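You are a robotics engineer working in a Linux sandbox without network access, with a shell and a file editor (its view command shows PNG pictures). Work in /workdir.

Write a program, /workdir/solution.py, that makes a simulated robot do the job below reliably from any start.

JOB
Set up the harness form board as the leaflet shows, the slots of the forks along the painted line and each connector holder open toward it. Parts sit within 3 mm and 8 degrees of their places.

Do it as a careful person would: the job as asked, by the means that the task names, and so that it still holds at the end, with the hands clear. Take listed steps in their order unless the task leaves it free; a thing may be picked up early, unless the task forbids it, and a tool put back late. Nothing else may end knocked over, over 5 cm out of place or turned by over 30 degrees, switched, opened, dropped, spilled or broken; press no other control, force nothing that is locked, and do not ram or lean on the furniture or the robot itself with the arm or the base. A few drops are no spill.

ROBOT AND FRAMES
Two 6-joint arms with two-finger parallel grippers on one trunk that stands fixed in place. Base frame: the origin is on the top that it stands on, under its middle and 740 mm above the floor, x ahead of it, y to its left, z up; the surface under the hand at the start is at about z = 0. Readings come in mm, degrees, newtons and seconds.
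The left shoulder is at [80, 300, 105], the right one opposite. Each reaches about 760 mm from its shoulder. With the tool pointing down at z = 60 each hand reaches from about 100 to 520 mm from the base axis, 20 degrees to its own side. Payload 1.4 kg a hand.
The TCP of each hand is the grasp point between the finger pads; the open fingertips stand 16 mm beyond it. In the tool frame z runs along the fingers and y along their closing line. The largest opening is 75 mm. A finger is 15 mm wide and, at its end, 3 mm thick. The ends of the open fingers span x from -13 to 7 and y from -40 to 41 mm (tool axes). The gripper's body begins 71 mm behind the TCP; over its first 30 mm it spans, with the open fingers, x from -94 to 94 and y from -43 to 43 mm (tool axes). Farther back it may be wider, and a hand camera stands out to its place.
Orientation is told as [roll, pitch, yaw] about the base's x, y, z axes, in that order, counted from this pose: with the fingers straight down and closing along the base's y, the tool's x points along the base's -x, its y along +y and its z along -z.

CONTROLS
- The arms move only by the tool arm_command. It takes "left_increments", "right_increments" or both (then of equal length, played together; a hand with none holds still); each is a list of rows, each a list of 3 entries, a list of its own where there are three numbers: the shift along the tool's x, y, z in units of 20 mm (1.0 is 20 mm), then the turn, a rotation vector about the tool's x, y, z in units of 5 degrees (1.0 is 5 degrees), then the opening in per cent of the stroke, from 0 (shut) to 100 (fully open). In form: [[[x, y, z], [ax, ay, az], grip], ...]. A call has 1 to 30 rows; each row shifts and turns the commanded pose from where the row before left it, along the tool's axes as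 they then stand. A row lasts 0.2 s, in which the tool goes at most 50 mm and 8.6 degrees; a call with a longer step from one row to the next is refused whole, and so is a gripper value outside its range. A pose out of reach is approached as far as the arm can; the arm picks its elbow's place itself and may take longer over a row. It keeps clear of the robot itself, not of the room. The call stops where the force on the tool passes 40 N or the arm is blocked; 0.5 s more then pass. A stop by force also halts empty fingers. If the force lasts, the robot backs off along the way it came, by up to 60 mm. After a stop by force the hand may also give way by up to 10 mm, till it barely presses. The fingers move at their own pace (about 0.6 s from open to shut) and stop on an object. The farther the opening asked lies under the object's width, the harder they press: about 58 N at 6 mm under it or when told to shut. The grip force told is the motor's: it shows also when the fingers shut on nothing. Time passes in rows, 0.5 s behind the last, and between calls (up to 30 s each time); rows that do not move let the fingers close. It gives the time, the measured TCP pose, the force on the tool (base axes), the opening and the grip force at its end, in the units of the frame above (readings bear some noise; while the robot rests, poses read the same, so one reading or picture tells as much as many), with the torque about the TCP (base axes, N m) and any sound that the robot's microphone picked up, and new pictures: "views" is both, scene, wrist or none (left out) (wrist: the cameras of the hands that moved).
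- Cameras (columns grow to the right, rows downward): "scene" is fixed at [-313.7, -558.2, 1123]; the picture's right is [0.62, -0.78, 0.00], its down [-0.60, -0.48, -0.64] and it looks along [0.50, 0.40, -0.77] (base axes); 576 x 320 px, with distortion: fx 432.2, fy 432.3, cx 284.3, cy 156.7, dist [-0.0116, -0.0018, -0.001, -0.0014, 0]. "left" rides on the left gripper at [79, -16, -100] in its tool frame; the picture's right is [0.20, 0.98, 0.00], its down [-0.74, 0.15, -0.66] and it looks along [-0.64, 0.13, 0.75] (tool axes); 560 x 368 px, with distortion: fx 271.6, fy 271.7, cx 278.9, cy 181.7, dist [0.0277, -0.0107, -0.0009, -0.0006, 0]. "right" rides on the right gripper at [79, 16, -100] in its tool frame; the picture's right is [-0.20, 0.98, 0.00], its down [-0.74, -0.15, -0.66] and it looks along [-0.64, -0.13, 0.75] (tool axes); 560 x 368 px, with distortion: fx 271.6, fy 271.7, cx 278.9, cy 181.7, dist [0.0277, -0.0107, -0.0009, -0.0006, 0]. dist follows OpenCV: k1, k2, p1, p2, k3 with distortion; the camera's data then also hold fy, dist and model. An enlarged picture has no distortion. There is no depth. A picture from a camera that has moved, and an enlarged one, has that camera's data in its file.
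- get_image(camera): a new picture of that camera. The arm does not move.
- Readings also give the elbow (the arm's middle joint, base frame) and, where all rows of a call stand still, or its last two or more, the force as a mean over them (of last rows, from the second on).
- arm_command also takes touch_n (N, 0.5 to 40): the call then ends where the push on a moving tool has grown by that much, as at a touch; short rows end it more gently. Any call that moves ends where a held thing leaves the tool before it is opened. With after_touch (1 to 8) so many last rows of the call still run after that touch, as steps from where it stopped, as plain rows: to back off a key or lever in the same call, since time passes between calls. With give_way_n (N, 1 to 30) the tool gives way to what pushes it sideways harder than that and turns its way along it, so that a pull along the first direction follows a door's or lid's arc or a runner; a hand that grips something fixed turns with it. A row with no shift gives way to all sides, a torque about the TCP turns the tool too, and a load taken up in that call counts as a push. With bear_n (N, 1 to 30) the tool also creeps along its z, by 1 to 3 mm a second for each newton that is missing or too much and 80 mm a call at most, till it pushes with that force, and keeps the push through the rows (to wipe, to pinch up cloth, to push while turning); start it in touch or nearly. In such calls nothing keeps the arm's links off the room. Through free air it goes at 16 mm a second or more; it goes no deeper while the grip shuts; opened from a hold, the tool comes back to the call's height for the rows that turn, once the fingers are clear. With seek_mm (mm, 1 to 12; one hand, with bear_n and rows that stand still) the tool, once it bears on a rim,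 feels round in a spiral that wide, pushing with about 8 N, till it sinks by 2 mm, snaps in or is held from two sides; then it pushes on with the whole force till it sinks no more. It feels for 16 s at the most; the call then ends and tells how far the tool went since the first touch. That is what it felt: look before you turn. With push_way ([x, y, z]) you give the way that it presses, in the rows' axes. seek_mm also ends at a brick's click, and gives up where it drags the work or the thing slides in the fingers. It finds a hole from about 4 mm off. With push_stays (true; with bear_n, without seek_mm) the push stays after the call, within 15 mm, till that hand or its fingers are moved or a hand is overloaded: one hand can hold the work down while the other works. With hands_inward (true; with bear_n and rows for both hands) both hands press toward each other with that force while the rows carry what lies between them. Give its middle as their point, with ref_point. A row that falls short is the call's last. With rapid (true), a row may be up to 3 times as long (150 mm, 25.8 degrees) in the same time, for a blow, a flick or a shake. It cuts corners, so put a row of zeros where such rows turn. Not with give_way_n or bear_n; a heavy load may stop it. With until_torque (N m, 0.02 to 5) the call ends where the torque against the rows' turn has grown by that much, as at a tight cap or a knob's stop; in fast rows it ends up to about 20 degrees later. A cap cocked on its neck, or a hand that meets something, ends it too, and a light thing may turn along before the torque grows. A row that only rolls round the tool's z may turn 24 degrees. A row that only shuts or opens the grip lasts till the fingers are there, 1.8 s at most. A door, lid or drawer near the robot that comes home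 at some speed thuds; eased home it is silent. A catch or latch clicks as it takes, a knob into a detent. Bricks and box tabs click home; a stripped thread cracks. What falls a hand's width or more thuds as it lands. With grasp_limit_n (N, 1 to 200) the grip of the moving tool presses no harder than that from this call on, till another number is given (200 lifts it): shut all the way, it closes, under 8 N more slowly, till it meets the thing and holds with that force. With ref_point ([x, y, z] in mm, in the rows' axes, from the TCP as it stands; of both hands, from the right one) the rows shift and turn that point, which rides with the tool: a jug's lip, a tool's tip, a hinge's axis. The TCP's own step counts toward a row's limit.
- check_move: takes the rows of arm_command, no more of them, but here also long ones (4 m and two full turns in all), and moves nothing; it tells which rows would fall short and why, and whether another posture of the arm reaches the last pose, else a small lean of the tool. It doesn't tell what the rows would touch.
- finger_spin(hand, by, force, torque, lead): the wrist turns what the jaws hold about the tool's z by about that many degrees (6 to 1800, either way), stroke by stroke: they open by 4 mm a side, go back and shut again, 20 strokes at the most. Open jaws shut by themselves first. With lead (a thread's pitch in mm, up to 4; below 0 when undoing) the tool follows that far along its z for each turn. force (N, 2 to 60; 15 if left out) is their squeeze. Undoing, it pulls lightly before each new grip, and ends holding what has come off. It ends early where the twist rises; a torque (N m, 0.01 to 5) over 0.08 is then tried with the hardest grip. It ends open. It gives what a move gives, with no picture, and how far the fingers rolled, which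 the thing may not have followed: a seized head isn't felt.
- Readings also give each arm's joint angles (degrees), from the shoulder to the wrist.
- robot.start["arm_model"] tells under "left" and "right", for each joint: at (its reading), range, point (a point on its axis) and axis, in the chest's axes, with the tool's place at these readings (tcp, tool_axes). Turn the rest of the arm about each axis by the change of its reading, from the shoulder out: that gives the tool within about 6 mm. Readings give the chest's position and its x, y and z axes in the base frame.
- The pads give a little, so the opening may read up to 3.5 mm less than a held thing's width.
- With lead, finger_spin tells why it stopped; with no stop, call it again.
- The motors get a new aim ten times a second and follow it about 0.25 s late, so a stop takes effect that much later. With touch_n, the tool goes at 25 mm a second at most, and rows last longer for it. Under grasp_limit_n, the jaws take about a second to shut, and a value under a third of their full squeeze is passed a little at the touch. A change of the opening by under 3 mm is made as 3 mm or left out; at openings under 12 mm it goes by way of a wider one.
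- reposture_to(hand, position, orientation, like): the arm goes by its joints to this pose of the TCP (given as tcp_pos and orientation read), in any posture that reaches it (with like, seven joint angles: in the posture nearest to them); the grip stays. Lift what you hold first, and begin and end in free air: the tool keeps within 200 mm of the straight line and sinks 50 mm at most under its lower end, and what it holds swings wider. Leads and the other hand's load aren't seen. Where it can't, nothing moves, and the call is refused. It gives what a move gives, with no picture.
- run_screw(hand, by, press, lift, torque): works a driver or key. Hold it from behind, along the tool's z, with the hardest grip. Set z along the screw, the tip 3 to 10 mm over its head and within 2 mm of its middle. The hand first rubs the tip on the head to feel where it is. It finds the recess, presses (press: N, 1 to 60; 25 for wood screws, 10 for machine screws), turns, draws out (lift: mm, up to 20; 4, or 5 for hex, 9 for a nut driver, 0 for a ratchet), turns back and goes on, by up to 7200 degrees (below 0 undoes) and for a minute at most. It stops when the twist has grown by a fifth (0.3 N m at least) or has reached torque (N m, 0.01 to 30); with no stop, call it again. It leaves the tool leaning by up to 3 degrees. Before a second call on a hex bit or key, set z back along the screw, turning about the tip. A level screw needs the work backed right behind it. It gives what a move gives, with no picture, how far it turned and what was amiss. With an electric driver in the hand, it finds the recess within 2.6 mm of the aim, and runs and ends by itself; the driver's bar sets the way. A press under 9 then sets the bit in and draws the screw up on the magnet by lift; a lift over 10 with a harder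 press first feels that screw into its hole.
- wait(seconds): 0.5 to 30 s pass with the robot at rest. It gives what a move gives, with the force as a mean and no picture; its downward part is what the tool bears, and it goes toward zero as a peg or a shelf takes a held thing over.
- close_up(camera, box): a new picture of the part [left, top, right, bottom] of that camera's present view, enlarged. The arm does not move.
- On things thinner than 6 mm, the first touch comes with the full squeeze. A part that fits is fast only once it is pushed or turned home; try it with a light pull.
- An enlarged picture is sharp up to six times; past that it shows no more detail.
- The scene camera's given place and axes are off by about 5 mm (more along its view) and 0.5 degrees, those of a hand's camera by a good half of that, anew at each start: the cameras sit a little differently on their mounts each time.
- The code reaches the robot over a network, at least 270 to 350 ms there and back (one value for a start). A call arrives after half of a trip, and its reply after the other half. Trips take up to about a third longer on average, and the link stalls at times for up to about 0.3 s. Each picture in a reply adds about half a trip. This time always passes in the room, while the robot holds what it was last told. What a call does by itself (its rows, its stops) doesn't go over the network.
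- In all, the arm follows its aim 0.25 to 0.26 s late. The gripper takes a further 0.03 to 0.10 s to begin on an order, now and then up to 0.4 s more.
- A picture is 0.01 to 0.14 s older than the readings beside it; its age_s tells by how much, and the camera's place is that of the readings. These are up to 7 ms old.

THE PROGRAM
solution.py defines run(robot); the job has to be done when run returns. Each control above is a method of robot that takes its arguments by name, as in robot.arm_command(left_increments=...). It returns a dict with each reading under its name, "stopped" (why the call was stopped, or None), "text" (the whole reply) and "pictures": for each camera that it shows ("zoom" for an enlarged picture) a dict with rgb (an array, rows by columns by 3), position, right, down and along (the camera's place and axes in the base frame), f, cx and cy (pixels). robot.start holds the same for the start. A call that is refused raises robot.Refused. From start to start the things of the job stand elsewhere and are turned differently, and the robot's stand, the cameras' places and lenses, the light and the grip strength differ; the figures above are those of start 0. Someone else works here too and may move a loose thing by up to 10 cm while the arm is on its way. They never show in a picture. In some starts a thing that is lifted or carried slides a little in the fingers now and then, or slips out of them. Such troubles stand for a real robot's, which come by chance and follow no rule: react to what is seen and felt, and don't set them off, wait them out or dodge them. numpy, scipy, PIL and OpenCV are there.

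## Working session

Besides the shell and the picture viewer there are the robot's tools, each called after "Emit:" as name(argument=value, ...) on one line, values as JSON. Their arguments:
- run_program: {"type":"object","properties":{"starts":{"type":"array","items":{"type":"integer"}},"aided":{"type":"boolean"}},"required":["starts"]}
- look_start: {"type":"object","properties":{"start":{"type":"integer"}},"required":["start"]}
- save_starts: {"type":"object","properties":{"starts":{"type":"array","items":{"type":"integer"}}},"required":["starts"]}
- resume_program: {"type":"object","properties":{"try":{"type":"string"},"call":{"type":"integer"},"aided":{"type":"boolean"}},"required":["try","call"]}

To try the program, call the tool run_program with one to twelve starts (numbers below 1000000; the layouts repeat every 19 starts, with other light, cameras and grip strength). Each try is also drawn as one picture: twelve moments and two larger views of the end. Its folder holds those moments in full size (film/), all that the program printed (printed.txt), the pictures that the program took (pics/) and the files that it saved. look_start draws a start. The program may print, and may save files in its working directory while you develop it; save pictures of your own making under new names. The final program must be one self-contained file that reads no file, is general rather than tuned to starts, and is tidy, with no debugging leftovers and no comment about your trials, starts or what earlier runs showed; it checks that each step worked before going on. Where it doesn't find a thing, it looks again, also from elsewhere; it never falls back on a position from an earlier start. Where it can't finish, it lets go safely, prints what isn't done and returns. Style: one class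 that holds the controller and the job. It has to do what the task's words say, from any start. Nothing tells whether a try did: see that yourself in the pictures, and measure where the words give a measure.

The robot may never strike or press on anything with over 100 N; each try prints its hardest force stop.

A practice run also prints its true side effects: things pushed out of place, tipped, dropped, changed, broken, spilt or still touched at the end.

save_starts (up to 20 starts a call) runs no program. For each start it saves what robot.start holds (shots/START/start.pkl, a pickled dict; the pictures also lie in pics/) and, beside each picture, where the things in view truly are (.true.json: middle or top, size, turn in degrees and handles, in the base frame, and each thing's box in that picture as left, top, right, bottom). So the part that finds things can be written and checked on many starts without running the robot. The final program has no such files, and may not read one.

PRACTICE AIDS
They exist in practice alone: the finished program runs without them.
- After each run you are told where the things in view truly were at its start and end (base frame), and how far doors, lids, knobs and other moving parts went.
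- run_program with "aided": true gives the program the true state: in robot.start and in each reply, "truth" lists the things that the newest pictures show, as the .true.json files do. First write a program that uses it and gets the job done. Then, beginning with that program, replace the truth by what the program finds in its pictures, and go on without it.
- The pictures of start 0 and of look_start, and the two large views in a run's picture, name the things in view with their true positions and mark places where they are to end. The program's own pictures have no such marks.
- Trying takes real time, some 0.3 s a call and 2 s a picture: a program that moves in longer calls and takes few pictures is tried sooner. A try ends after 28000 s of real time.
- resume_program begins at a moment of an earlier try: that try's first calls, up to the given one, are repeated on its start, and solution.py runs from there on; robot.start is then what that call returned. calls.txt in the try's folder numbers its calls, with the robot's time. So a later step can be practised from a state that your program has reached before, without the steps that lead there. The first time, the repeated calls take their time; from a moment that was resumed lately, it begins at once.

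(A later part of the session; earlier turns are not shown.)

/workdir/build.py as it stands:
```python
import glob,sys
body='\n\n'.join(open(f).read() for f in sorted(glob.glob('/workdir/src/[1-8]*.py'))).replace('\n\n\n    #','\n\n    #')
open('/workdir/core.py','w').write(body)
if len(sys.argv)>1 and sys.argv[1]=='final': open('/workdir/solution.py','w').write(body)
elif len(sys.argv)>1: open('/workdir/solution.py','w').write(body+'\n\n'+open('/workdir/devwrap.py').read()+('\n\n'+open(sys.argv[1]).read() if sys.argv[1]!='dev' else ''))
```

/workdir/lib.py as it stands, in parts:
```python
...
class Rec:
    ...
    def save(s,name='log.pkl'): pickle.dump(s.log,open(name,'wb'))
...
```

Emit:
run_program(starts=[5035,5036,5037,5038,5039,5041,5042,5043,5044,5059], aided=false)

```text
start 5035: the program ran to its end; ended at 558 s after 364 calls; force stops 0; side effects: none; picture: runs/030_start5035/film.png
truly, at the start (base frame, mm): routing fork middle [324.0, 457.0, 31.0], turned -38.0 degrees; routing fork middle [575.0, 318.0, 31.0], turned 122.0 degrees; routing fork middle [362.0, -346.0, 31.0], turned 161.0 degrees; routing fork middle [182.0, -157.0, 31.0], turned 178.0 degrees; corner post middle [486.0, 377.0, 31.0], turned 143.0 degrees; corner post middle [294.0, 254.0, 31.0], turned -144.0 degrees; corner post middle [553.0, -262.0, 31.0], turned -25.0 degrees; red connector holder middle [454.0, 234.0, 22.0], turned -72.0 degrees; green connector holder middle [111.0, 30.0, 22.0], turned -19.0 degrees; black connector holder middle [451.0, -361.0, 22.0], turned -101.0 degrees; peg block middle [349.0, 338.0, 11.0], turned -91.0 degrees; peg block middle [335.0, -252.0, 11.0], turned -91.0 degrees; orange fuse middle [319.0, -482.0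, 25.0], turned -91.0 degrees; green fuse middle [269.0, -480.0, 25.0], turned -91.0 degrees; red fuse middle [318.0, -522.0, 25.0], turned -91.0 degrees; yellow fuse middle [219.0, -479.0, 25.0], turned -91.0 degrees
truly, at the end (base frame, mm): routing fork middle [324.0, 122.0, 36.0], turned -92.0 degrees; routing fork middle [322.0, 43.0, 36.0], turned 88.0 degrees; routing fork middle [252.0, 45.0, 36.0], turned -91.0 degrees; routing fork middle [250.0, -32.0, 36.0], turned -91.0 degrees; corner post middle [320.0, -34.0, 36.0], turned 89.0 degrees; corner post middle [254.0, 123.0, 36.0], turned 178.0 degrees; corner post middle [390.0, -36.0, 36.0], turned 2.0 degrees; red connector holder middle [326.0, 199.0, 27.0], turned -92.0 degrees; green connector holder middle [388.0, -115.0, 27.0], turned 89.0 degrees; black connector holder middle [248.0, -111.0, 27.0], turned 89.0 degrees; peg block middle [335.0, -252.0, 11.0], turned -91.0 degrees; peg block middle [349.0, 338.0, 11.0], turned -91.0 degrees; green fuse middle [269.0, -480.0, 25.0], turned -91.0 degrees; yellow fuse middle [219.0, -479.0, 25.0], turned -91.0 degrees; orange fuse middle [319.0, -482.0, 25.0], turned -91.0 degrees; green fuse middle [268.0, -520.0, 25.0], turned -91.0 degrees

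start 5036: the program ran to its end; ended at 620 s after 403 calls; force stops 0; side effects: none; picture: runs/030_start5036/film.png
truly, at the start (base frame, mm): routing fork middle [471.0, 348.0, 31.0], turned -135.0 degrees; routing fork middle [494.0, 548.0, 31.0], turned 115.0 degrees; routing fork middle [192.0, -165.0, 31.0], turned 177.0 degrees; routing fork middle [312.0, 9.0, 25.0], turned 179.0 degrees; corner post middle [432.0, 437.0, 31.0], turned 12.0 degrees; corner post middle [452.0, 638.0, 31.0], turned 3.0 degrees; corner post middle [496.0, -17.0, 31.0], turned 112.0 degrees; red connector holder middle [134.0, 504.0, 22.0], turned 104.0 degrees; green connector holder middle [324.0, -152.0, 22.0], turned -112.0 degrees; black connector holder middle [89.0, 104.0, 22.0], turned 155.0 degrees; red fuse middle [302.0, -323.0, 25.0], turned -92.0 degrees; blue fuse middle [301.0, -363.0, 25.0], turned -92.0 degrees; green fuse middle [252.0, -322.0, 25.0], turned -92.0 degrees; orange fuse middle [251.0, -362.0, 25.0], turned -92.0 degrees; fuse block middle [252.0, -322.0, 10.0], turned -92.0 degrees; form board leaflet middle [609.0, 256.0, 133.0], turned -95.0 degrees
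truly, at the end (base frame, mm): routing fork middle [307.0, 242.0, 36.0], turned -92.0 degrees; routing fork middle [237.0, 244.0, 36.0], turned 88.0 degrees; routing fork middle [235.0, 166.0, 36.0], turned -91.0 degrees; routing fork middle [309.0, 320.0, 36.0], turned -91.0 degrees; corner post middle [305.0, 164.0, 36.0], turned -2.0 degrees; corner post middle [239.0, 321.0, 36.0], turned -92.0 degrees; corner post middle [375.0, 162.0, 36.0], turned 178.0 degrees; red connector holder middle [311.0, 398.0, 27.0], turned -91.0 degrees; green connector holder middle [373.0, 84.0, 27.0], turned 88.0 degrees; black connector holder middle [233.0, 88.0, 27.0], turned 89.0 degrees; green fuse middle [252.0, -322.0, 25.0], turned -92.0 degrees; green fuse middle [253.0, -282.0, 25.0], turned -92.0 degrees; yellow fuse middle [202.0, -321.0, 25.0], turned -92.0 degrees; red fuse middle [302.0, -323.0, 25.0], turned -92.0 degrees; yellow fuse middle [203.0, -281.0, 25.0], turned -92.0 degrees; orange fuse middle [303.0, -283.0, 25.0], turned -92.0 degrees

start 5037: the program ran to its end; ended at 653 s after 420 calls; force stops 0; side effects: none; picture: runs/030_start5037/film.png
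truly, at the start (base frame, mm): routing fork middle [259.0, 253.0, 31.0], turned 146.0 degrees; routing fork middle [515.0, 378.0, 31.0], turned -132.0 degrees; routing fork middle [112.0, -153.0, 31.0], turned 178.0 degrees; routing fork middle [247.0, -356.0, 31.0], turned -97.0 degrees; corner post middle [479.0, 143.0, 11.0], turned 95.0 degrees; corner post middle [467.0, 364.0, 31.0], turned -26.0 degrees; corner post middle [152.0, -88.0, 31.0], turned 69.0 degrees; red connector holder middle [160.0, 284.0, 22.0], turned 7.0 degrees; black connector holder middle [494.0, -90.0, 22.0], turned 167.0 degrees; peg block middle [372.0, -255.0, 11.0], turned -84.0 degrees; peg block middle [309.0, 332.0, 11.0], turned -84.0 degrees; orange fuse middle [387.0, -485.0, 25.0], turned -84.0 degrees; green fuse middle [337.0, -490.0, 25.0], turned -84.0 degrees; yellow fuse middle [288.0, -495.0, 25.0], turned -84.0 degrees; red fuse middle [391.0, -524.0, 25.0], turned -84.0 degrees; green fuse middle [342.0, -530.0, 25.0], turned -84.0 degrees
truly, at the end (base frame, mm): routing fork middle [312.0, 114.0, 36.0], turned 96.0 degrees; routing fork middle [321.0, 36.0, 36.0], turned 95.0 degrees; routing fork middle [251.0, 29.0, 36.0], turned -83.0 degrees; routing fork middle [259.0, -49.0, 36.0], turned 97.0 degrees; corner post middle [329.0, -41.0, 36.0], turned -84.0 degrees; corner post middle [398.0, -33.0, 36.0], turned 96.0 degrees; red connector holder middle [304.0, 192.0, 27.0], turned -84.0 degrees; green connector holder middle [407.0, -111.0, 27.0], turned 95.0 degrees; black connector holder middle [268.0, -127.0, 27.0], turned 96.0 degrees; peg block middle [309.0, 332.0, 11.0], turned -84.0 degrees; peg block middle [372.0, -255.0, 11.0], turned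 -84.0 degrees; yellow fuse middle [288.0, -495.0, 25.0], turned -84.0 degrees; green fuse middle [337.0, -490.0, 25.0], turned -84.0 degrees; orange fuse middle [387.0, -485.0, 25.0], turned -84.0 degrees; yellow fuse middle [292.0, -535.0, 25.0], turned -84.0 degrees; green fuse middle [342.0, -530.0, 25.0], turned -84.0 degrees

start 5038: the program ran to its end; ended at 630 s after 410 calls; force stops 0; side effects: none; picture: runs/030_start5038/film.png
truly, at the start (base frame, mm): routing fork middle [380.0, 656.0, 31.0], turned -180.0 degrees; routing fork middle [160.0, 666.0, 31.0], turned 123.0 degrees; routing fork middle [540.0, 60.0, 8.0], turned 171.0 degrees; corner post middle [190.0, 438.0, 31.0], turned -173.0 degrees; corner post middle [471.0, 837.0, 31.0], turned -105.0 degrees; corner post middle [202.0, 232.0, 31.0], turned 66.0 degrees; red connector holder middle [68.0, 629.0, 22.0], turned 141.0 degrees; green connector holder middle [460.0, 323.0, 22.0], turned -83.0 degrees; black connector holder middle [149.0, 253.0, 22.0], turned -176.0 degrees; fuse box cover middle [368.0, -323.0, 31.0], turned -91.0 degrees; blue fuse middle [312.0, -157.0, 25.0], turned -91.0 degrees; fuse box leaflet middle [602.0, -329.0, 133.0], turned -91.0 degrees; fuse box middle [233.0, -320.0, 15.0], turned -91.0 degrees; peg block middle [393.0, 117.0, 11.0], turned -112.0 degrees; orange fuse middle [262.0, -156.0, 25.0], turned -91.0 degrees; form board leaflet middle [607.0, 429.0, 133.0], turned -94.0 degrees
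truly, at the end (base frame, mm): routing fork middle [317.0, 526.0, 36.0], turned -92.0 degrees; routing fork middle [245.0, 449.0, 36.0], turned 89.0 degrees; routing fork middle [315.0, 448.0, 36.0], turned 88.0 degrees; routing fork middle [243.0, 371.0, 36.0], turned -92.0 degrees; corner post middle [313.0, 370.0, 36.0], turned 178.0 degrees; corner post middle [384.0, 369.0, 36.0], turned 179.0 degrees; corner post middle [247.0, 528.0, 36.0], turned 87.0 degrees; red connector holder middle [319.0, 604.0, 27.0], turned -91.0 degrees; green connector holder middle [382.0, 290.0, 27.0], turned 89.0 degrees; black connector holder middle [242.0, 294.0, 27.0], turned 89.0 degrees; fuse box middle [233.0, -320.0, 15.0], turned -91.0 degrees; fuse box cover middle [368.0, -323.0, 31.0], turned -91.0 degrees; orange fuse middle [262.0, -156.0, 25.0], turned -91.0 degrees; yellow fuse middle [212.0, -155.0, 25.0], turned -91.0 degrees; green fuse middle [263.0, -116.0, 25.0], turned -91.0 degrees; yellow fuse middle [213.0, -115.0, 25.0], turned -91.0 degrees

start 5039: the program ran to its end; ended at 682 s after 444 calls; force stops 0; side effects: none; picture: runs/030_start5039/film.png
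truly, at the start (base frame, mm): routing fork middle [478.0, 256.0, 8.0], turned -179.0 degrees; routing fork middle [339.0, -461.0, 31.0], turned -166.0 degrees; routing fork middle [418.0, -462.0, 31.0], turned -15.0 degrees; corner post middle [449.0, 295.0, 31.0], turned -144.0 degrees; corner post middle [519.0, -280.0, 31.0], turned 95.0 degrees; red connector holder middle [283.0, 174.0, 15.0], turned 166.0 degrees; green connector holder middle [375.0, -269.0, 15.0], turned -50.0 degrees; black connector holder middle [184.0, -241.0, 22.0], turned 73.0 degrees; peg block middle [353.0, -351.0, 11.0], turned -87.0 degrees; peg block middle [318.0, 271.0, 11.0], turned -85.0 degrees; orange fuse middle [354.0, -581.0, 25.0], turned -87.0 degrees; green fuse middle [304.0, -583.0, 25.0], turned -87.0 degrees; form board leaflet middle [573.0, -13.0, 133.0], turned -82.0 degrees; yellow fuse middle [254.0, -586.0, 25.0], turned -87.0 degrees; red fuse middle [356.0, -621.0, 25.0], turned -87.0 degrees; green fuse middle [306.0, -623.0, 25.0], turned -87.0 degrees
truly, at the end (base frame, mm): routing fork middle [315.0, 21.0, 36.0], turned -88.0 degrees; routing fork middle [249.0, -60.0, 36.0], turned 92.0 degrees; routing fork middle [318.0, -57.0, 36.0], turned -87.0 degrees; routing fork middle [252.0, -139.0, 36.0], turned 93.0 degrees; corner post middle [245.0, 18.0, 36.0], turned -177.0 degrees; corner post middle [322.0, -135.0, 36.0], turned 93.0 degrees; corner post middle [392.0, -132.0, 36.0], turned 95.0 degrees; red connector holder middle [311.0, 99.0, 27.0], turned -87.0 degrees; green connector holder middle [396.0, -210.0, 27.0], turned 92.0 degrees; black connector holder middle [256.0, -217.0, 27.0], turned 93.0 degrees; peg block middle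 [318.0, 271.0, 11.0], turned -85.0 degrees; peg block middle [353.0, -351.0, 11.0], turned -87.0 degrees; yellow fuse middle [254.0, -586.0, 25.0], turned -87.0 degrees; green fuse middle [304.0, -583.0, 25.0], turned -87.0 degrees; orange fuse middle [354.0, -581.0, 25.0], turned -87.0 degrees; yellow fuse middle [256.0, -626.0, 25.0], turned -87.0 degrees

start 5041: the program ran to its end; ended at 679 s after 431 calls; force stops 0; side effects: none; picture: runs/030_start5041/film.png
truly, at the start (base frame, mm): routing fork middle [133.0, 227.0, 31.0], turned -68.0 degrees; routing fork middle [444.0, 437.0, 8.0], turned 94.0 degrees; routing fork middle [553.0, -279.0, 31.0], turned -102.0 degrees; routing fork middle [510.0, -162.0, 8.0], turned -12.0 degrees; corner post middle [260.0, 248.0, 31.0], turned 90.0 degrees; corner post middle [524.0, 296.0, 31.0], turned -38.0 degrees; corner post middle [490.0, -206.0, 31.0], turned 100.0 degrees; red connector holder middle [229.0, 421.0, 22.0], turned -136.0 degrees; green connector holder middle [190.0, 78.0, 22.0], turned -13.0 degrees; black connector holder middle [351.0, -224.0, 19.0], turned 17.0 degrees; peg block middle [386.0, 315.0, 11.0], turned -91.0 degrees; peg block middle [363.0, -293.0, 11.0], turned -90.0 degrees; orange fuse middle [354.0, -523.0, 25.0], turned -90.0 degrees; green fuse middle [304.0, -523.0, 25.0], turned -90.0 degrees; yellow fuse middle [254.0, -523.0, 25.0], turned -90.0 degrees; red fuse middle [354.0, -563.0, 25.0], turned -90.0 degrees
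truly, at the end (base frame, mm): routing fork middle [274.0, 2.0, 36.0], turned 90.0 degrees; routing fork middle [344.0, 80.0, 36.0], turned 90.0 degrees; routing fork middle [343.0, 2.0, 36.0], turned -90.0 degrees; routing fork middle [274.0, -76.0, 36.0], turned -90.0 degrees; corner post middle [273.0, 80.0, 36.0], turned 90.0 degrees; corner post middle [343.0, -76.0, 36.0], turned -91.0 degrees; corner post middle [413.0, -75.0, 36.0], turned 91.0 degrees; red connector holder middle [343.0, 159.0, 27.0], turned -90.0 degrees; green connector holder middle [413.0, -154.0, 27.0], turned 90.0 degrees; black connector holder middle [273.0, -154.0, 27.0], turned 89.0 degrees; peg block middle [363.0, -293.0, 11.0], turned -90.0 degrees; peg block middle [386.0, 315.0, 11.0], turned -91.0 degrees; yellow fuse middle [254.0, -523.0, 25.0], turned -90.0 degrees; green fuse middle [304.0, -523.0, 25.0], turned -90.0 degrees; orange fuse middle [354.0, -523.0, 25.0], turned -90.0 degrees; yellow fuse middle [254.0, -563.0, 25.0], turned -90.0 degrees

start 5042: the program ran to its end; ended at 649 s after 413 calls; force stops 0; side effects: none; picture: runs/030_start5042/film.png
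truly, at the start (base frame, mm): routing fork middle [549.0, 170.0, 31.0], turned 93.0 degrees; routing fork middle [475.0, -34.0, 31.0], turned 19.0 degrees; routing fork middle [252.0, -584.0, 31.0], turned 130.0 degrees; routing fork middle [456.0, -174.0, 13.0], turned 69.0 degrees; corner post middle [478.0, 43.0, 31.0], turned 148.0 degrees; corner post middle [516.0, -180.0, 11.0], turned 90.0 degrees; corner post middle [442.0, -303.0, 31.0], turned -157.0 degrees; red connector holder middle [83.0, 114.0, 22.0], turned -179.0 degrees; green connector holder middle [564.0, -421.0, 22.0], turned 6.0 degrees; black connector holder middle [468.0, -500.0, 22.0], turned 65.0 degrees; peg block middle [343.0, -432.0, 11.0], turned -88.0 degrees; peg block middle [326.0, 157.0, 11.0], turned -88.0 degrees; form board leaflet middle [645.0, -107.0, 133.0], turned -88.0 degrees; orange fuse middle [340.0, -663.0, 25.0], turned -88.0 degrees; green fuse middle [290.0, -664.0, 25.0], turned -88.0 degrees; yellow fuse middle [240.0, -666.0, 25.0], turned -88.0 degrees
truly, at the end (base frame, mm): routing fork middle [313.0, -60.0, 36.0], turned 92.0 degrees; routing fork middle [244.0, -140.0, 36.0], turned 92.0 degrees; routing fork middle [247.0, -218.0, 36.0], turned -88.0 degrees; routing fork middle [315.0, -138.0, 36.0], turned 92.0 degrees; corner post middle [317.0, -216.0, 36.0], turned 92.0 degrees; corner post middle [243.0, -62.0, 36.0], turned 90.0 degrees; corner post middle [386.0, -214.0, 36.0], turned -179.0 degrees; red connector holder middle [310.0, 17.0, 27.0], turned -88.0 degrees; green connector holder middle [389.0, -292.0, 27.0], turned 92.0 degrees; black connector holder middle [249.0, -296.0, 27.0], turned 92.0 degrees; peg block middle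 [326.0, 157.0, 11.0], turned -88.0 degrees; peg block middle [343.0, -432.0, 11.0], turned -88.0 degrees

start 5043: the program ran to its end; ended at 743 s after 469 calls; force stops 0; side effects: none; picture: runs/030_start5043/film.png
truly, at the start (base frame, mm): routing fork middle [346.0, 185.0, 31.0], turned 96.0 degrees; routing fork middle [475.0, 135.0, 31.0], turned 38.0 degrees; routing fork middle [85.0, 16.0, 8.0], turned 43.0 degrees; routing fork middle [453.0, -252.0, 31.0], turned -69.0 degrees; corner post middle [106.0, 137.0, 31.0], turned -139.0 degrees; corner post middle [488.0, 307.0, 31.0], turned -4.0 degrees; corner post middle [229.0, -253.0, 31.0], turned -107.0 degrees; red connector holder middle [172.0, 40.0, 15.0], turned -73.0 degrees; green connector holder middle [143.0, -163.0, 22.0], turned 118.0 degrees; black connector holder middle [443.0, -91.0, 22.0], turned 125.0 degrees; peg block middle [350.0, 272.0, 11.0], turned -93.0 degrees; peg block middle [321.0, -317.0, 11.0], turned -93.0 degrees; form board leaflet middle [621.0, 37.0, 133.0], turned -89.0 degrees
truly, at the end (base frame, mm): routing fork middle [245.0, -18.0, 36.0], turned 87.0 degrees; routing fork middle [315.0, -21.0, 36.0], turned -94.0 degrees; routing fork middle [319.0, 56.0, 36.0], turned -93.0 degrees; routing fork middle [242.0, -96.0, 36.0], turned 87.0 degrees; corner post middle [312.0, -99.0, 36.0], turned 177.0 degrees; corner post middle [249.0, 60.0, 36.0], turned -5.0 degrees; corner post middle [382.0, -102.0, 36.0], turned -93.0 degrees; red connector holder middle [323.0, 134.0, 27.0], turned -93.0 degrees; green connector holder middle [378.0, -181.0, 27.0], turned 88.0 degrees; black connector holder middle [238.0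, -174.0, 27.0], turned 87.0 degrees; peg block middle [321.0, -317.0, 11.0], turned -93.0 degrees; peg block middle [350.0, 272.0, 11.0], turned -93.0 degrees; green fuse middle [249.0, -544.0, 25.0], turned -93.0 degrees; yellow fuse middle [199.0, -541.0, 25.0], turned -93.0 degrees; orange fuse middle [299.0, -546.0, 25.0], turned -93.0 degrees; green fuse middle [247.0, -584.0, 25.0], turned -93.0 degrees

start 5044: the program ran to its end; ended at 676 s after 434 calls; force stops 0; side effects: none; picture: runs/030_start5044/film.png
truly, at the start (base frame, mm): routing fork middle [476.0, 218.0, 31.0], turned 60.0 degrees; routing fork middle [546.0, 255.0, 31.0], turned -158.0 degrees; routing fork middle [491.0, -256.0, 31.0], turned 148.0 degrees; routing fork middle [479.0, -179.0, 8.0], turned -1.0 degrees; corner post middle [122.0, 144.0, 31.0], turned 103.0 degrees; corner post middle [478.0, 347.0, 31.0], turned -43.0 degrees; corner post middle [445.0, -9.0, 31.0], turned 115.0 degrees; red connector holder middle [206.0, 300.0, 22.0], turned 12.0 degrees; black connector holder middle [457.0, -309.0, 22.0], turned 118.0 degrees; peg block middle [369.0, 260.0, 11.0], turned -95.0 degrees; peg block middle [313.0, -327.0, 11.0], turned -95.0 degrees; orange fuse middle [281.0, -555.0, 25.0], turned -95.0 degrees; green fuse middle [231.0, -550.0, 25.0], turned -95.0 degrees; red fuse middle [277.0, -595.0, 25.0], turned -95.0 degrees; yellow fuse middle [181.0, -546.0, 25.0], turned -95.0 degrees; green fuse middle [227.0, -590.0, 25.0], turned -95.0 degrees
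truly, at the end (base frame, mm): routing fork middle [329.0, 46.0, 36.0], turned -95.0 degrees; routing fork middle [252.0, -25.0, 36.0], turned 84.0 degrees; routing fork middle [321.0, -31.0, 36.0], turned -95.0 degrees; routing fork middle [244.0, -102.0, 36.0], turned -96.0 degrees; corner post middle [259.0, 53.0, 36.0], turned 86.0 degrees; corner post middle [314.0, -110.0, 36.0], turned -96.0 degrees; corner post middle [383.0, -116.0, 36.0], turned 83.0 degrees; red connector holder middle [336.0, 124.0, 27.0], turned -96.0 degrees; green connector holder middle [375.0, -194.0, 27.0], turned 85.0 degrees; black connector holder middle [236.0, -181.0, 27.0], turned 85.0 degrees; peg block middle [313.0, -327.0, 11.0], turned -95.0 degrees; peg block middle [369.0, 260.0, 11.0], turned -96.0 degrees; green fuse middle [231.0, -550.0, 25.0], turned -95.0 degrees; yellow fuse middle [181.0, -546.0, 25.0], turned -95.0 degrees; orange fuse middle [281.0, -555.0, 25.0], turned -95.0 degrees; green fuse middle [227.0, -590.0, 25.0], turned -95.0 degrees

start 5059: the program ran to its end; ended at 729 s after 464 calls; force stops 0; side effects: none; picture: runs/030_start5059/film.png
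truly, at the start (base frame, mm): routing fork middle [128.0, 712.0, 31.0], turned 128.0 degrees; routing fork middle [85.0, 549.0, 31.0], turned -104.0 degrees; routing fork middle [125.0, 36.0, 31.0], turned -97.0 degrees; routing fork middle [145.0, 283.0, 31.0], turned -169.0 degrees; corner post middle [510.0, 649.0, 31.0], turned 87.0 degrees; corner post middle [180.0, 232.0, 31.0], turned -97.0 degrees; green connector holder middle [394.0, 128.0, 22.0], turned -54.0 degrees; black connector holder middle [221.0, -71.0, 22.0], turned 14.0 degrees; blue fuse middle [327.0, -257.0, 25.0], turned -90.0 degrees; red fuse middle [327.0, -217.0, 25.0], turned -90.0 degrees; fuse box cover middle [388.0, -422.0, 31.0], turned -90.0 degrees; orange fuse middle [277.0, -258.0, 25.0], turned -90.0 degrees; orange fuse middle [326.0, -177.0, 25.0], turned -90.0 degrees; green fuse middle [277.0, -218.0, 25.0], turned -90.0 degrees; form board leaflet middle [563.0, 376.0, 133.0], turned -85.0 degrees; fuse block middle [277.0, -218.0, 10.0], turned -90.0 degrees
truly, at the end (base frame, mm): routing fork middle [243.0, 269.0, 36.0], turned -90.0 degrees; routing fork middle [242.0, 347.0, 36.0], turned -90.0 degrees; routing fork middle [312.0, 347.0, 36.0], turned -90.0 degrees; routing fork middle [311.0, 425.0, 36.0], turned -90.0 degrees; corner post middle [312.0, 270.0, 36.0], turned -89.0 degrees; corner post middle [383.0, 271.0, 36.0], turned 90.0 degrees; corner post middle [242.0, 425.0, 36.0], turned -89.0 degrees; red connector holder middle [311.0, 504.0, 27.0], turned -90.0 degrees; green connector holder middle [383.0, 192.0, 27.0], turned 91.0 degrees; black connector holder middle [244.0, 191.0, 27.0], turned 91.0 degrees; yellow fuse middle [227.0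, -258.0, 25.0], turned -90.0 degrees; orange fuse middle [277.0, -258.0, 25.0], turned -90.0 degrees; yellow fuse middle [227.0, -218.0, 25.0], turned -90.0 degrees; green fuse middle [277.0, -218.0, 25.0], turned -90.0 degrees; blue fuse middle [327.0, -257.0, 25.0], turned -90.0 degrees; red fuse middle [327.0, -217.0, 25.0], turned -90.0 degrees
Starting the step afresh: a part slipped out of the fingers
```

```bash
cd /workdir && for d in runs/030_*; do echo "== $d $(cat $d/printed.txt | head -5)"; done; ls runs/030_start5037/pics | grep png | tail -22; ls runs/030_start5037/film
```

```text
== runs/030_start5035 
== runs/030_start5036 
== runs/030_start5037 
== runs/030_start5038 
== runs/030_start5039 
== runs/030_start5041 
== runs/030_start5042 
== runs/030_start5043 
== runs/030_start5044 
== runs/030_start5059 Starting the step afresh: a part slipped out of the fingers
414_zoom.png
424_left.png
425_zoom.png
430_left.png
431_zoom.png
435_left.png
436_zoom.png
439_left.png
440_zoom.png
441_zoom.png
442_zoom.png
443_zoom.png
444_zoom.png
445_zoom.png
446_zoom.png
451_right.png
452_zoom.png
454_zoom.png
459_left.png
460_zoom.png
465_right.png
466_zoom.png
00_0s.png
01_23s.png
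02_66s.png
03_91s.png
04_115s.png
05_146s.png
06_205s.png
07_263s.png
08_328s.png
09_407s.png
10_568s.png
11_653s.png
```

View /workdir/runs/030_start5037/film.png

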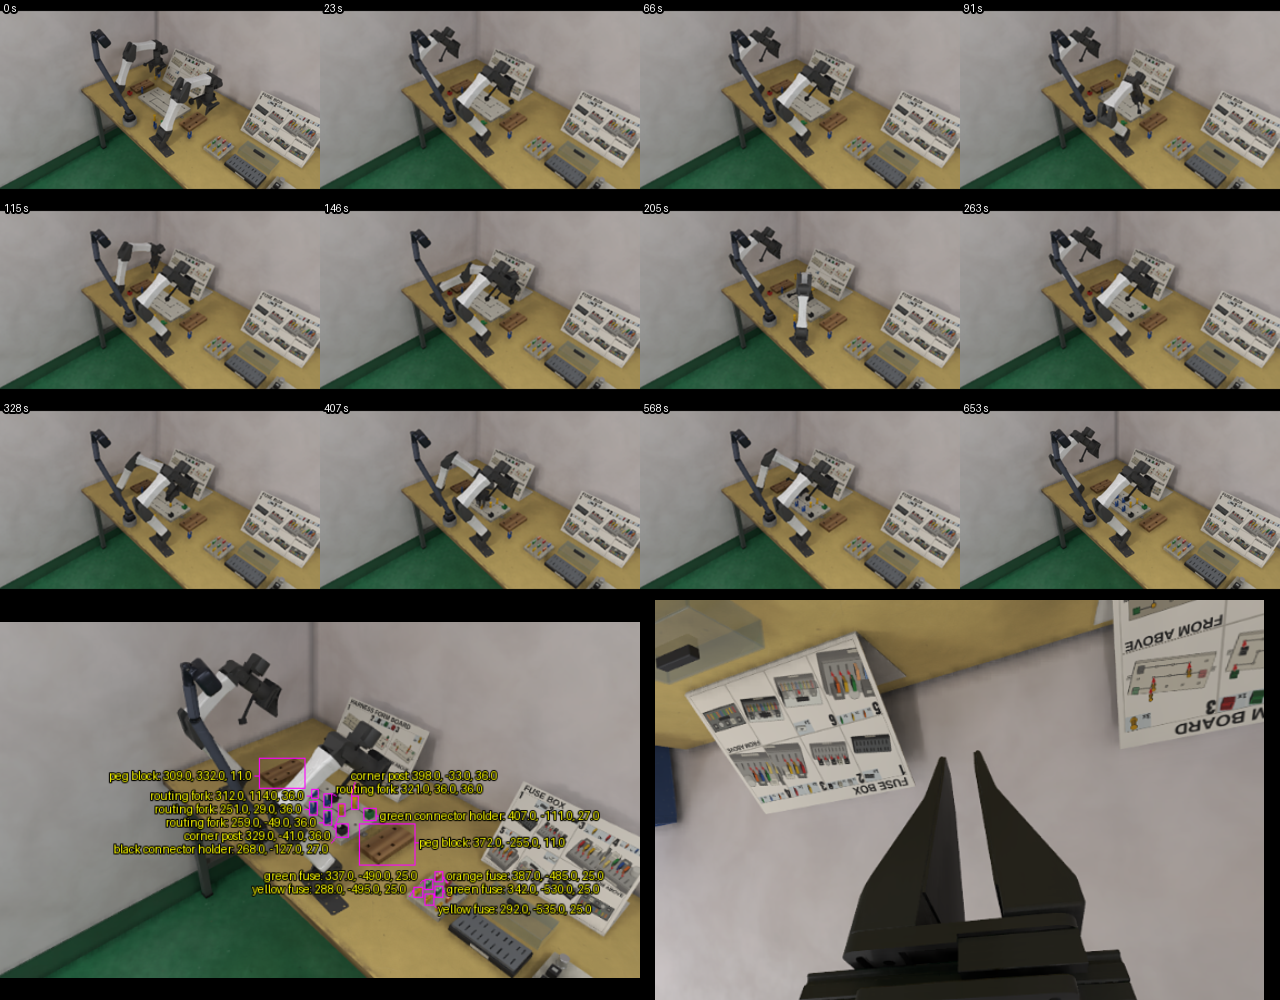

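```bash
cd /workdir && python - <<'E'
from PIL import Image
d='runs/030_start5037/pics/'
ims=[Image.open(d+n).convert('RGB').resize((560,368)) for n in ['459_left.png','460_zoom.png','465_right.png','466_zoom.png']]
m=Image.new('RGB',(1120,736))
for i,im in enumerate(ims): m.paste(im,(560*(i%2),368*(i//2)))
m.save('tmp/m.png')
E
```

```text
(no output)
```

View /workdir/tmp/m.png

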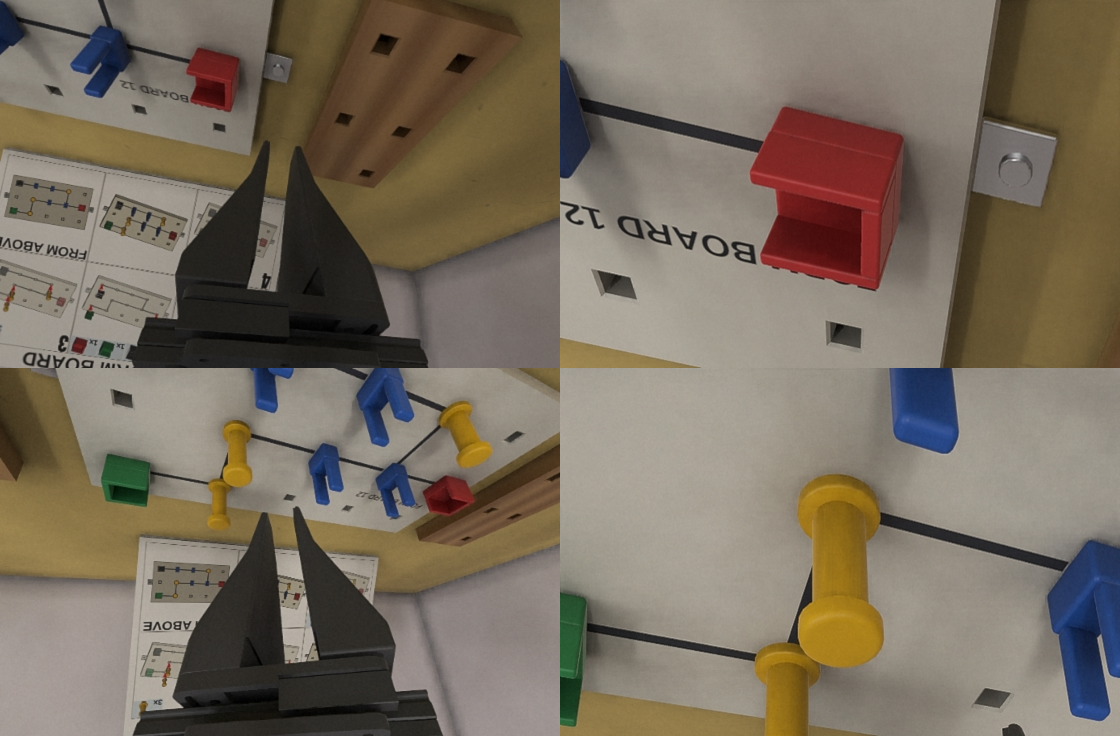

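```bash
cd /workdir
python chk.py <<'E'
5035 324 122 36 -92 322 43 36 88 252 45 36 -91 250 -32 36 -91 320 -34 36 89 254 123 36 178 390 -36 36 2 326 199 27 -92 388 -115 27 89 248 -111 27 89
5036 307 242 36 -92 237 244 36 88 235 166 36 -91 309 320 36 -91 305 164 36 -2 239 321 36 -92 375 162 36 178 311 398 27 -91 373 84 27 88 233 88 27 89
5038 317 526 36 -92 245 449 36 89 315 448 36 88 243 371 36 -92 313 370 36 178 384 369 36 179 247 528 36 87 319 604 27 -91 382 290 27 89 242 294 27 89
5039 315 21 36 -88 249 -60 36 92 318 -57 36 -87 252 -139 36 93 245 18 36 -177 322 -135 36 93 392 -132 36 95 311 99 27 -87 396 -210 27 92 256 -217 27 93
5041 274 2 36 90 344 80 36 90 343 2 36 -90 274 -76 36 -90 273 80 36 90 343 -76 36 -91 413 -75 36 91 343 159 27 -90 413 -154 27 90 273 -154 27 89
5042 313 -60 36 92 244 -140 36 92 247 -218 36 -88 315 -138 36 92 317 -216 36 92 243 -62 36 90 386 -214 36 -179 310 17 27 -88 389 -292 27 92 249 -296 27 92
5043 245 -18 36 87 315 -21 36 -94 319 56 36 -93 242 -96 36 87 312 -99 36 177 249 60 36 -5 382 -102 36 -93 323 134 27 -93 378 -181 27 88 238 -174 27 87
5044 329 46 36 -95 252 -25 36 84 321 -31 36 -95 244 -102 36 -96 259 53 36 86 314 -110 36 -96 383 -116 36 83 336 124 27 -96 375 -194 27 85 236 -181 27 85
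5059 243 269 36 -90 242 347 36 -90 312 347 36 -90 311 425 36 -90 312 270 36 -89 383 271 36 90 242 425 36 -89 311 504 27 -90 383 192 27 91 244 191 27 91
E
grep -n '^class \|^def run\|^import\|^from\|print(\|open(' solution.py; grep -n -i 'start \|trial\|earlier\|debug\|truth\|todo' solution.py | head -20
```

```text
5035 holes 10 max xy 0.7  max z 0.0  max turn 0.5
5036 holes 10 max xy 0.7  max z 0.0  max turn 0.5
5038 holes 10 max xy 0.8  max z 0.0  max turn 0.7
5039 holes 10 max xy 0.7  max z 0.0  max turn 0.7
5041 holes 10 max xy 0.8  max z 0.0  max turn 1.0
5042 holes 10 max xy 0.9  max z 0.0  max turn 0.4
5043 holes 10 max xy 0.7  max z 0.0  max turn 1.3
5044 holes 10 max xy 0.9  max z 0.0  max turn 0.6
5059 holes 10 max xy 0.9  max z 0.0  max turn 0.5
7:import heapq
8:from contextlib import contextmanager
9:from itertools import product
10:from types import SimpleNamespace as Record
12:import cv2
13:import numpy as np
14:from numpy.linalg import inv, norm
15:from scipy.ndimage import gaussian_filter
16:from scipy.optimize import least_squares, linear_sum_assignment
17:from scipy.spatial import ConvexHull
18:from scipy.spatial.transform import Rotation
827:        print(f"{consequence}: {mishap}")
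830:class FormBoardJob:
1946:                print(f"Not done: {len(self.open_goals(colour))} {colour} {KINDS[colour]}(s) not set")
1949:def run(robot):
651:def peg_turned(view, T, earlier):
652:    """A post's pose, turned about its axis till its square peg fits the picture; if that is hidden, as earlier."""
661:    costs = 0.02 * pose_difference(shape, T @ turns, earlier)[1]
1121:        start = np.r_[self.base, np.ravel([arm.errors / ERROR_SPREAD for arm in self.arms])]
1305:        earlier = [s for s in self.suspects if s.colour in wanted]
1306:        self.suspects = [s for s in earlier if not self.shows(view, s.place[None] * (1, 1, 0))[0]]
1309:                self.register(arm, view, colour, place, whole, earlier)
1335:    def register(self, arm, view, colour, place, whole, earlier):
1340:        looks = max([s.looks for s in earlier if same(s)] + [[]], key=len)
```

```bash
cd /workdir && sed -n 1,140p solution.py
```

```text
"""Sets up the harness form board: three connector holders, three corner posts, four routing forks.

Lengths are in mm and angles in degrees. The world frame is the board's: its origin lies on the table under the
board's middle, x points away from the robot, y to the left and z up. A part's frame has its origin at the foot of
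the peg and z along the peg; a fork's slot runs along x and a holder is open toward +x.
"""
import heapq
from contextlib import contextmanager
from itertools import product
from types import SimpleNamespace as Record

import cv2
import numpy as np
from numpy.linalg import inv, norm
from scipy.ndimage import gaussian_filter
from scipy.optimize import least_squares, linear_sum_assignment
from scipy.spatial import ConvexHull
from scipy.spatial.transform import Rotation

# The leaflet's steps in their order: the parts' colour, their turn on the board, and their holes as (row, column).
STEPS = {"black": (90, [(2, 4)]), "green": (90, [(0, 4)]), "red": (-90, [(1, 0)]),
         "yellow": (0, [(0, 3), (1, 3), (2, 1)]),
         "blue": (90, [(1, 1), (1, 2), (2, 2), (2, 3)])}
HOLES = list(product(range(3), range(5)))
PAINTED_LINE = [((1, 0), (1, 1)), ((1, 1), (1, 2)), ((1, 2), (1, 3)), ((1, 3), (0, 3)), ((0, 3), (0, 4)),
                ((1, 1), (2, 1)), ((2, 1), (2, 2)), ((2, 2), (2, 3)), ((2, 3), (2, 4))]
KINDS = {"black": "holder", "green": "holder", "red": "holder", "yellow": "post", "blue": "fork"}

BOARD_HALF = (105, 190, 10)
BLOCK_HALF = (95, 48, 11)
BOARD_TOP = 20
TABLE_COLOUR = (1, 0.835, 0.475)
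PEG_LENGTH = 15
FINGERTIP = 16
STROKE, NARROW = 75, 13
GAPS = (20, 14, 9)
LIFT, STAND_OFF = 20, 30
LEG_COST = 25
CLEAR_FIT, FAIR_FIT, CLEAR_LEAD = 0.45, 0.8, 0.25
JOINT_RANGE = np.array([[-148, 173], [-88, 118], [2, 175], [-88, 88], [2, 178], [-118, 118]])
PARKED = np.array([0, -30, 85, 80, 90, 0.0])
X, Y, Z = np.eye(3)


# ---------------------------------------------------------------------------------------------------- geometry

def pose(place=(0, 0, 0), turn=(0, 0, 0)):
    """Rigid transforms from places and rotation vectors."""
    place, turn = np.broadcast_arrays(np.asarray(place, float), np.asarray(turn, float))
    T = np.zeros(place.shape[:-1] + (4, 4))
    T[..., :3, :3] = Rotation.from_rotvec(np.radians(turn).reshape(-1, 3)).as_matrix().reshape(place.shape + (3,))
    T[..., :3, 3] = place
    T[..., 3, 3] = 1
    return T


def spin(axis, angle):
    return pose(turn=np.multiply.outer(angle, axis))


def twist(T):
    """The shift and the rotation vector of transforms, as six numbers each."""
    turn = Rotation.from_matrix(T[..., :3, :3].reshape(-1, 3, 3)).as_rotvec(degrees=True)
    return np.concatenate([T[..., :3, 3], turn.reshape(T.shape[:-2] + (3,))], -1)


def untwist(x):
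    return pose(x[..., :3], x[..., 3:])


def apply(T, points):
    """One point or a list of points, moved by each of the transforms."""
    points = np.asarray(points, float)
    if points.ndim == 1:
        return T[..., :3, :3] @ points + T[..., :3, 3]
    return points @ T[..., :3, :3].swapaxes(-1, -2) + T[..., None, :3, 3]


def turned_about(point, turn):
    return pose(point, turn) @ pose(-np.asarray(point))


def unit(v):
    return v / (norm(v, axis=-1, keepdims=True) + 1e-12)


def angle_between(a, b):
    return np.degrees(np.arccos(np.clip((a * b).sum(-1), -1, 1)))


def box(T, half):
    return Record(T=T, inverse=inv(T), half=np.array(half, float))


def box_distance(points, b):
    """Signed distance of points from a box."""
    beyond = np.abs(apply(b.inverse, points)) - b.half
    return norm(np.maximum(beyond, 0), axis=-1) + np.minimum(beyond.max(-1), 0)


def ray_range(origin, rays, boxes, margin=0):
    """The multiple of each ray at which it enters the first of the boxes."""
    nearest = np.full(rays.shape[:-1], np.inf)
    for b in boxes:
        along = rays @ b.T[:3, :3] + 1e-9
        middle, width = -apply(b.inverse, origin) / along, (b.half + margin) / np.abs(along)
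        enter, leave = (middle - width).max(-1), (middle + width).min(-1)
        nearest = np.where((enter < leave) & (leave > 0), np.minimum(nearest, enter), nearest)
    return nearest


def hole_place(hole):
    return np.array([70.0 * (1 - hole[0]), 78.0 * (2 - hole[1]), BOARD_TOP])


def seat(hole, turn):
    """The pose of a part that is home in a hole."""
    return pose(hole_place(hole) - PEG_LENGTH * Z, turn * Z)


SEATS = np.array([seat(hole, turn) for hole in HOLES for turn in (0, 90, 180, 270)])
SPARE_SEATS = np.array([seat(hole, 0) for hole in HOLES if not any(hole in holes for _, holes in STEPS.values())])
GOALS = {colour: [seat(hole, turn) for hole in holes] for colour, (turn, holes) in STEPS.items()}
# The bounds of the work place: the walls ahead and to the left, the station to the right, the table's near edge.
BOUNDS = [box(pose(middle), half) for middle, half in (
    ((510, 0, 0), (100, 2000, 1000)), ((0, 685, 0), (2000, 100, 1000)), ((-45, -600, 0), (85, 102, 45)),
    ((0, -900, 0), (400, 290, 70)), ((320, -860, 0), (200, 320, 280)), ((-1380, 0, -100), (1000, 2000, 100)))]


# ------------------------------------------------------------------------------------------------------ shapes

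def piece(corners, rounding=0.0):
    """A convex solid: the hull of the corners, grown by the rounding."""
    corners = np.array(corners, float)
    planes = np.unique(ConvexHull(corners).equations.round(4), axis=0) - [0, 0, 0, rounding]
    return Record(corners=corners, rounding=rounding, planes=planes)


def cuboid(xs, ys, zs, rounding):
    return piece(list(product(*[(min(s) + rounding, max(s) - rounding) for s in (xs, ys, zs)])), rounding)
```

```bash
cd /workdir && python build.py dev && df -h . | tail -1 && du -sh runs | tail -1
```

```text
/dev/vda        252G  7.8G   74G  10% /
6.3G	runs
```

Emit:
run_program(starts=[7001,7002,7003,7004,7005,7006,7007,7008,7009,7010,7011,7012], aided=true)

```text
start 7001: the program ran to its end; ended at 675 s after 434 calls; force stops 0; side effects: none; picture: runs/031_start7001/film.png
truly, at the start (base frame, mm): routing fork middle [476.0, 218.0, 31.0], turned 60.0 degrees; routing fork middle [546.0, 255.0, 31.0], turned -158.0 degrees; routing fork middle [491.0, -256.0, 31.0], turned 148.0 degrees; routing fork middle [479.0, -179.0, 8.0], turned -1.0 degrees; corner post middle [122.0, 144.0, 31.0], turned 103.0 degrees; corner post middle [478.0, 347.0, 31.0], turned -43.0 degrees; corner post middle [445.0, -9.0, 31.0], turned 115.0 degrees; red connector holder middle [206.0, 300.0, 22.0], turned 12.0 degrees; black connector holder middle [457.0, -309.0, 22.0], turned 118.0 degrees; peg block middle [369.0, 260.0, 11.0], turned -95.0 degrees; peg block middle [313.0, -327.0, 11.0], turned -95.0 degrees; orange fuse middle [281.0, -555.0, 25.0], turned -95.0 degrees; green fuse middle [231.0, -550.0, 25.0], turned -95.0 degrees; red fuse middle [277.0, -595.0, 25.0], turned -95.0 degrees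; yellow fuse middle [181.0, -546.0, 25.0], turned -95.0 degrees; green fuse middle [227.0, -590.0, 25.0], turned -95.0 degrees
truly, at the end (base frame, mm): routing fork middle [321.0, -32.0, 36.0], turned 85.0 degrees; routing fork middle [328.0, 46.0, 36.0], turned 83.0 degrees; routing fork middle [252.0, -25.0, 36.0], turned -95.0 degrees; routing fork middle [244.0, -103.0, 36.0], turned -96.0 degrees; corner post middle [259.0, 53.0, 36.0], turned 86.0 degrees; corner post middle [314.0, -109.0, 36.0], turned -94.0 degrees; corner post middle [383.0, -116.0, 36.0], turned 85.0 degrees; red connector holder middle [336.0, 124.0, 27.0], turned -96.0 degrees; green connector holder middle [375.0, -194.0, 27.0], turned 85.0 degrees; black connector holder middle [237.0, -180.0, 27.0], turned 85.0 degrees; peg block middle [369.0, 260.0, 11.0], turned -96.0 degrees; peg block middle [313.0, -327.0, 11.0], turned -95.0 degrees; green fuse middle [231.0, -550.0, 25.0], turned -95.0 degrees; yellow fuse middle [181.0, -546.0, 25.0], turned -95.0 degrees; orange fuse middle [281.0, -555.0, 25.0], turned -95.0 degrees; green fuse middle [227.0, -590.0, 25.0], turned -95.0 degrees














































































































































































































































































































































































































































































































































































































































































































































































































































































































































































































































































































































































































































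


































































































































































































































































































































































































































































































































































































































































































































































































































































































































































































































































































































































































































































































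calls 434 pics 141 sim 675s real 686s (robot 480s)

start 7002: the program ran to its end; ended at 606 s after 386 calls; force stops 0; side effects: none; picture: runs/031_start7002/film.png
truly, at the start (base frame, mm): routing fork middle [242.0, 786.0, 31.0], turned -88.0 degrees; routing fork middle [237.0, 731.0, 31.0], turned 124.0 degrees; routing fork middle [316.0, -16.0, 8.0], turned 92.0 degrees; routing fork middle [179.0, 11.0, 31.0], turned -175.0 degrees; corner post middle [88.0, 646.0, 31.0], turned 34.0 degrees; corner post middle [318.0, 785.0, 31.0], turned -133.0 degrees; corner post middle [419.0, 353.0, 31.0], turned -56.0 degrees; green connector holder middle [453.0, -18.0, 22.0], turned -169.0 degrees; black connector holder middle [60.0, 118.0, 22.0], turned 177.0 degrees; fuse box cover middle [404.0, -418.0, 31.0], turned -86.0 degrees; fuse block middle [280.0, -221.0, 10.0], turned -86.0 degrees; green fuse middle [278.0, -181.0, 25.0], turned -86.0 degrees; fuse box middle [269.0, -427.0, 15.0], turned -86.0 degrees; yellow fuse middle [228.0, -184.0, 25.0], turned -86.0 degrees; form board leaflet middle [564.0, 463.0, 133.0], turned -81.0 degrees; peg block middle [336.0, 81.0, 11.0], turned -88.0 degrees
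truly, at the end (base frame, mm): routing fork middle [278.0, 423.0, 36.0], turned -87.0 degrees; routing fork middle [283.0, 346.0, 36.0], turned 93.0 degrees; routing fork middle [218.0, 263.0, 36.0], turned 95.0 degrees; routing fork middle [213.0, 341.0, 36.0], turned -87.0 degrees; corner post middle [208.0, 419.0, 36.0], turned 4.0 degrees; corner post middle [358.0, 272.0, 36.0], turned -176.0 degrees; corner post middle [288.0, 268.0, 36.0], turned -86.0 degrees; red connector holder middle [273.0, 502.0, 27.0], turned -86.0 degrees; green connector holder middle [363.0, 195.0, 27.0], turned 94.0 degrees; black connector holder middle [224.0, 185.0, 27.0], turned 94.0 degrees; yellow fuse middle [233.0, -264.0, 25.0], turned -86.0 degrees; orange fuse middle [283.0, -261.0, 25.0], turned -86.0 degrees; yellow fuse middle [231.0, -224.0, 25.0], turned -86.0 degrees; green fuse middle [280.0, -221.0, 25.0], turned -86.0 degrees; blue fuse middle [333.0, -258.0, 25.0], turned -86.0 degrees; red fuse middle [330.0, -218.0, 25.0], turned -86.0 degrees















































































































































































































































































































































































































































































































































































































































































































































































































































































































































































































































































































































































































































































































































































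

































































































































































































































































































































































































































































































































































































































































































































































































































































































































































































































































































































































calls 386 pics 128 sim 606s real 599s (robot 430s)

start 7003: the program ran to its end; ended at 549 s after 359 calls; force stops 0; side effects: none; picture: runs/031_start7003/film.png
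truly, at the start (base frame, mm): routing fork middle [492.0, 338.0, 31.0], turned 140.0 degrees; routing fork middle [147.0, 566.0, 31.0], turned 106.0 degrees; routing fork middle [494.0, 126.0, 31.0], turned -30.0 degrees; corner post middle [128.0, 475.0, 31.0], turned 2.0 degrees; corner post middle [515.0, 439.0, 31.0], turned 38.0 degrees; red connector holder middle [313.0, 648.0, 22.0], turned -8.0 degrees; green connector holder middle [218.0, -102.0, 22.0], turned -128.0 degrees; black connector holder middle [226.0, 265.0, 22.0], turned -70.0 degrees; red fuse middle [338.0, -297.0, 25.0], turned -92.0 degrees; orange fuse middle [340.0, -257.0, 25.0], turned -92.0 degrees; blue fuse middle [336.0, -337.0, 25.0], turned -92.0 degrees; green fuse middle [288.0, -295.0, 25.0], turned -92.0 degrees; green fuse middle [290.0, -255.0, 25.0], turned -92.0 degrees; orange fuse middle [286.0, -335.0, 25.0], turned -92.0 degrees; fuse block middle [288.0, -295.0, 10.0], turned -92.0 degrees; yellow fuse middle [238.0, -293.0, 25.0], turned -92.0 degrees
truly, at the end (base frame, mm): routing fork middle [353.0, 268.0, 36.0], turned 87.0 degrees; routing fork middle [356.0, 346.0, 36.0], turned 87.0 degrees; routing fork middle [283.0, 271.0, 36.0], turned -92.0 degrees; routing fork middle [280.0, 193.0, 36.0], turned 87.0 degrees; corner post middle [349.0, 190.0, 36.0], turned -93.0 degrees; corner post middle [286.0, 349.0, 36.0], turned 86.0 degrees; corner post middle [419.0, 187.0, 36.0], turned -92.0 degrees; red connector holder middle [360.0, 424.0, 27.0], turned -92.0 degrees; green connector holder middle [416.0, 109.0, 27.0], turned 88.0 degrees; black connector holder middle [275.0, 115.0, 27.0], turned 87.0 degrees; yellow fuse middle [236.0, -333.0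, 25.0], turned -92.0 degrees; orange fuse middle [286.0, -335.0, 25.0], turned -92.0 degrees; fuse block middle [288.0, -295.0, 10.0], turned -92.0 degrees; fuse box middle [254.0, -499.0, 15.0], turned -92.0 degrees; fuse box cover middle [389.0, -505.0, 31.0], turned -92.0 degrees; peg block middle [385.0, 562.0, 11.0], turned -92.0 degrees



















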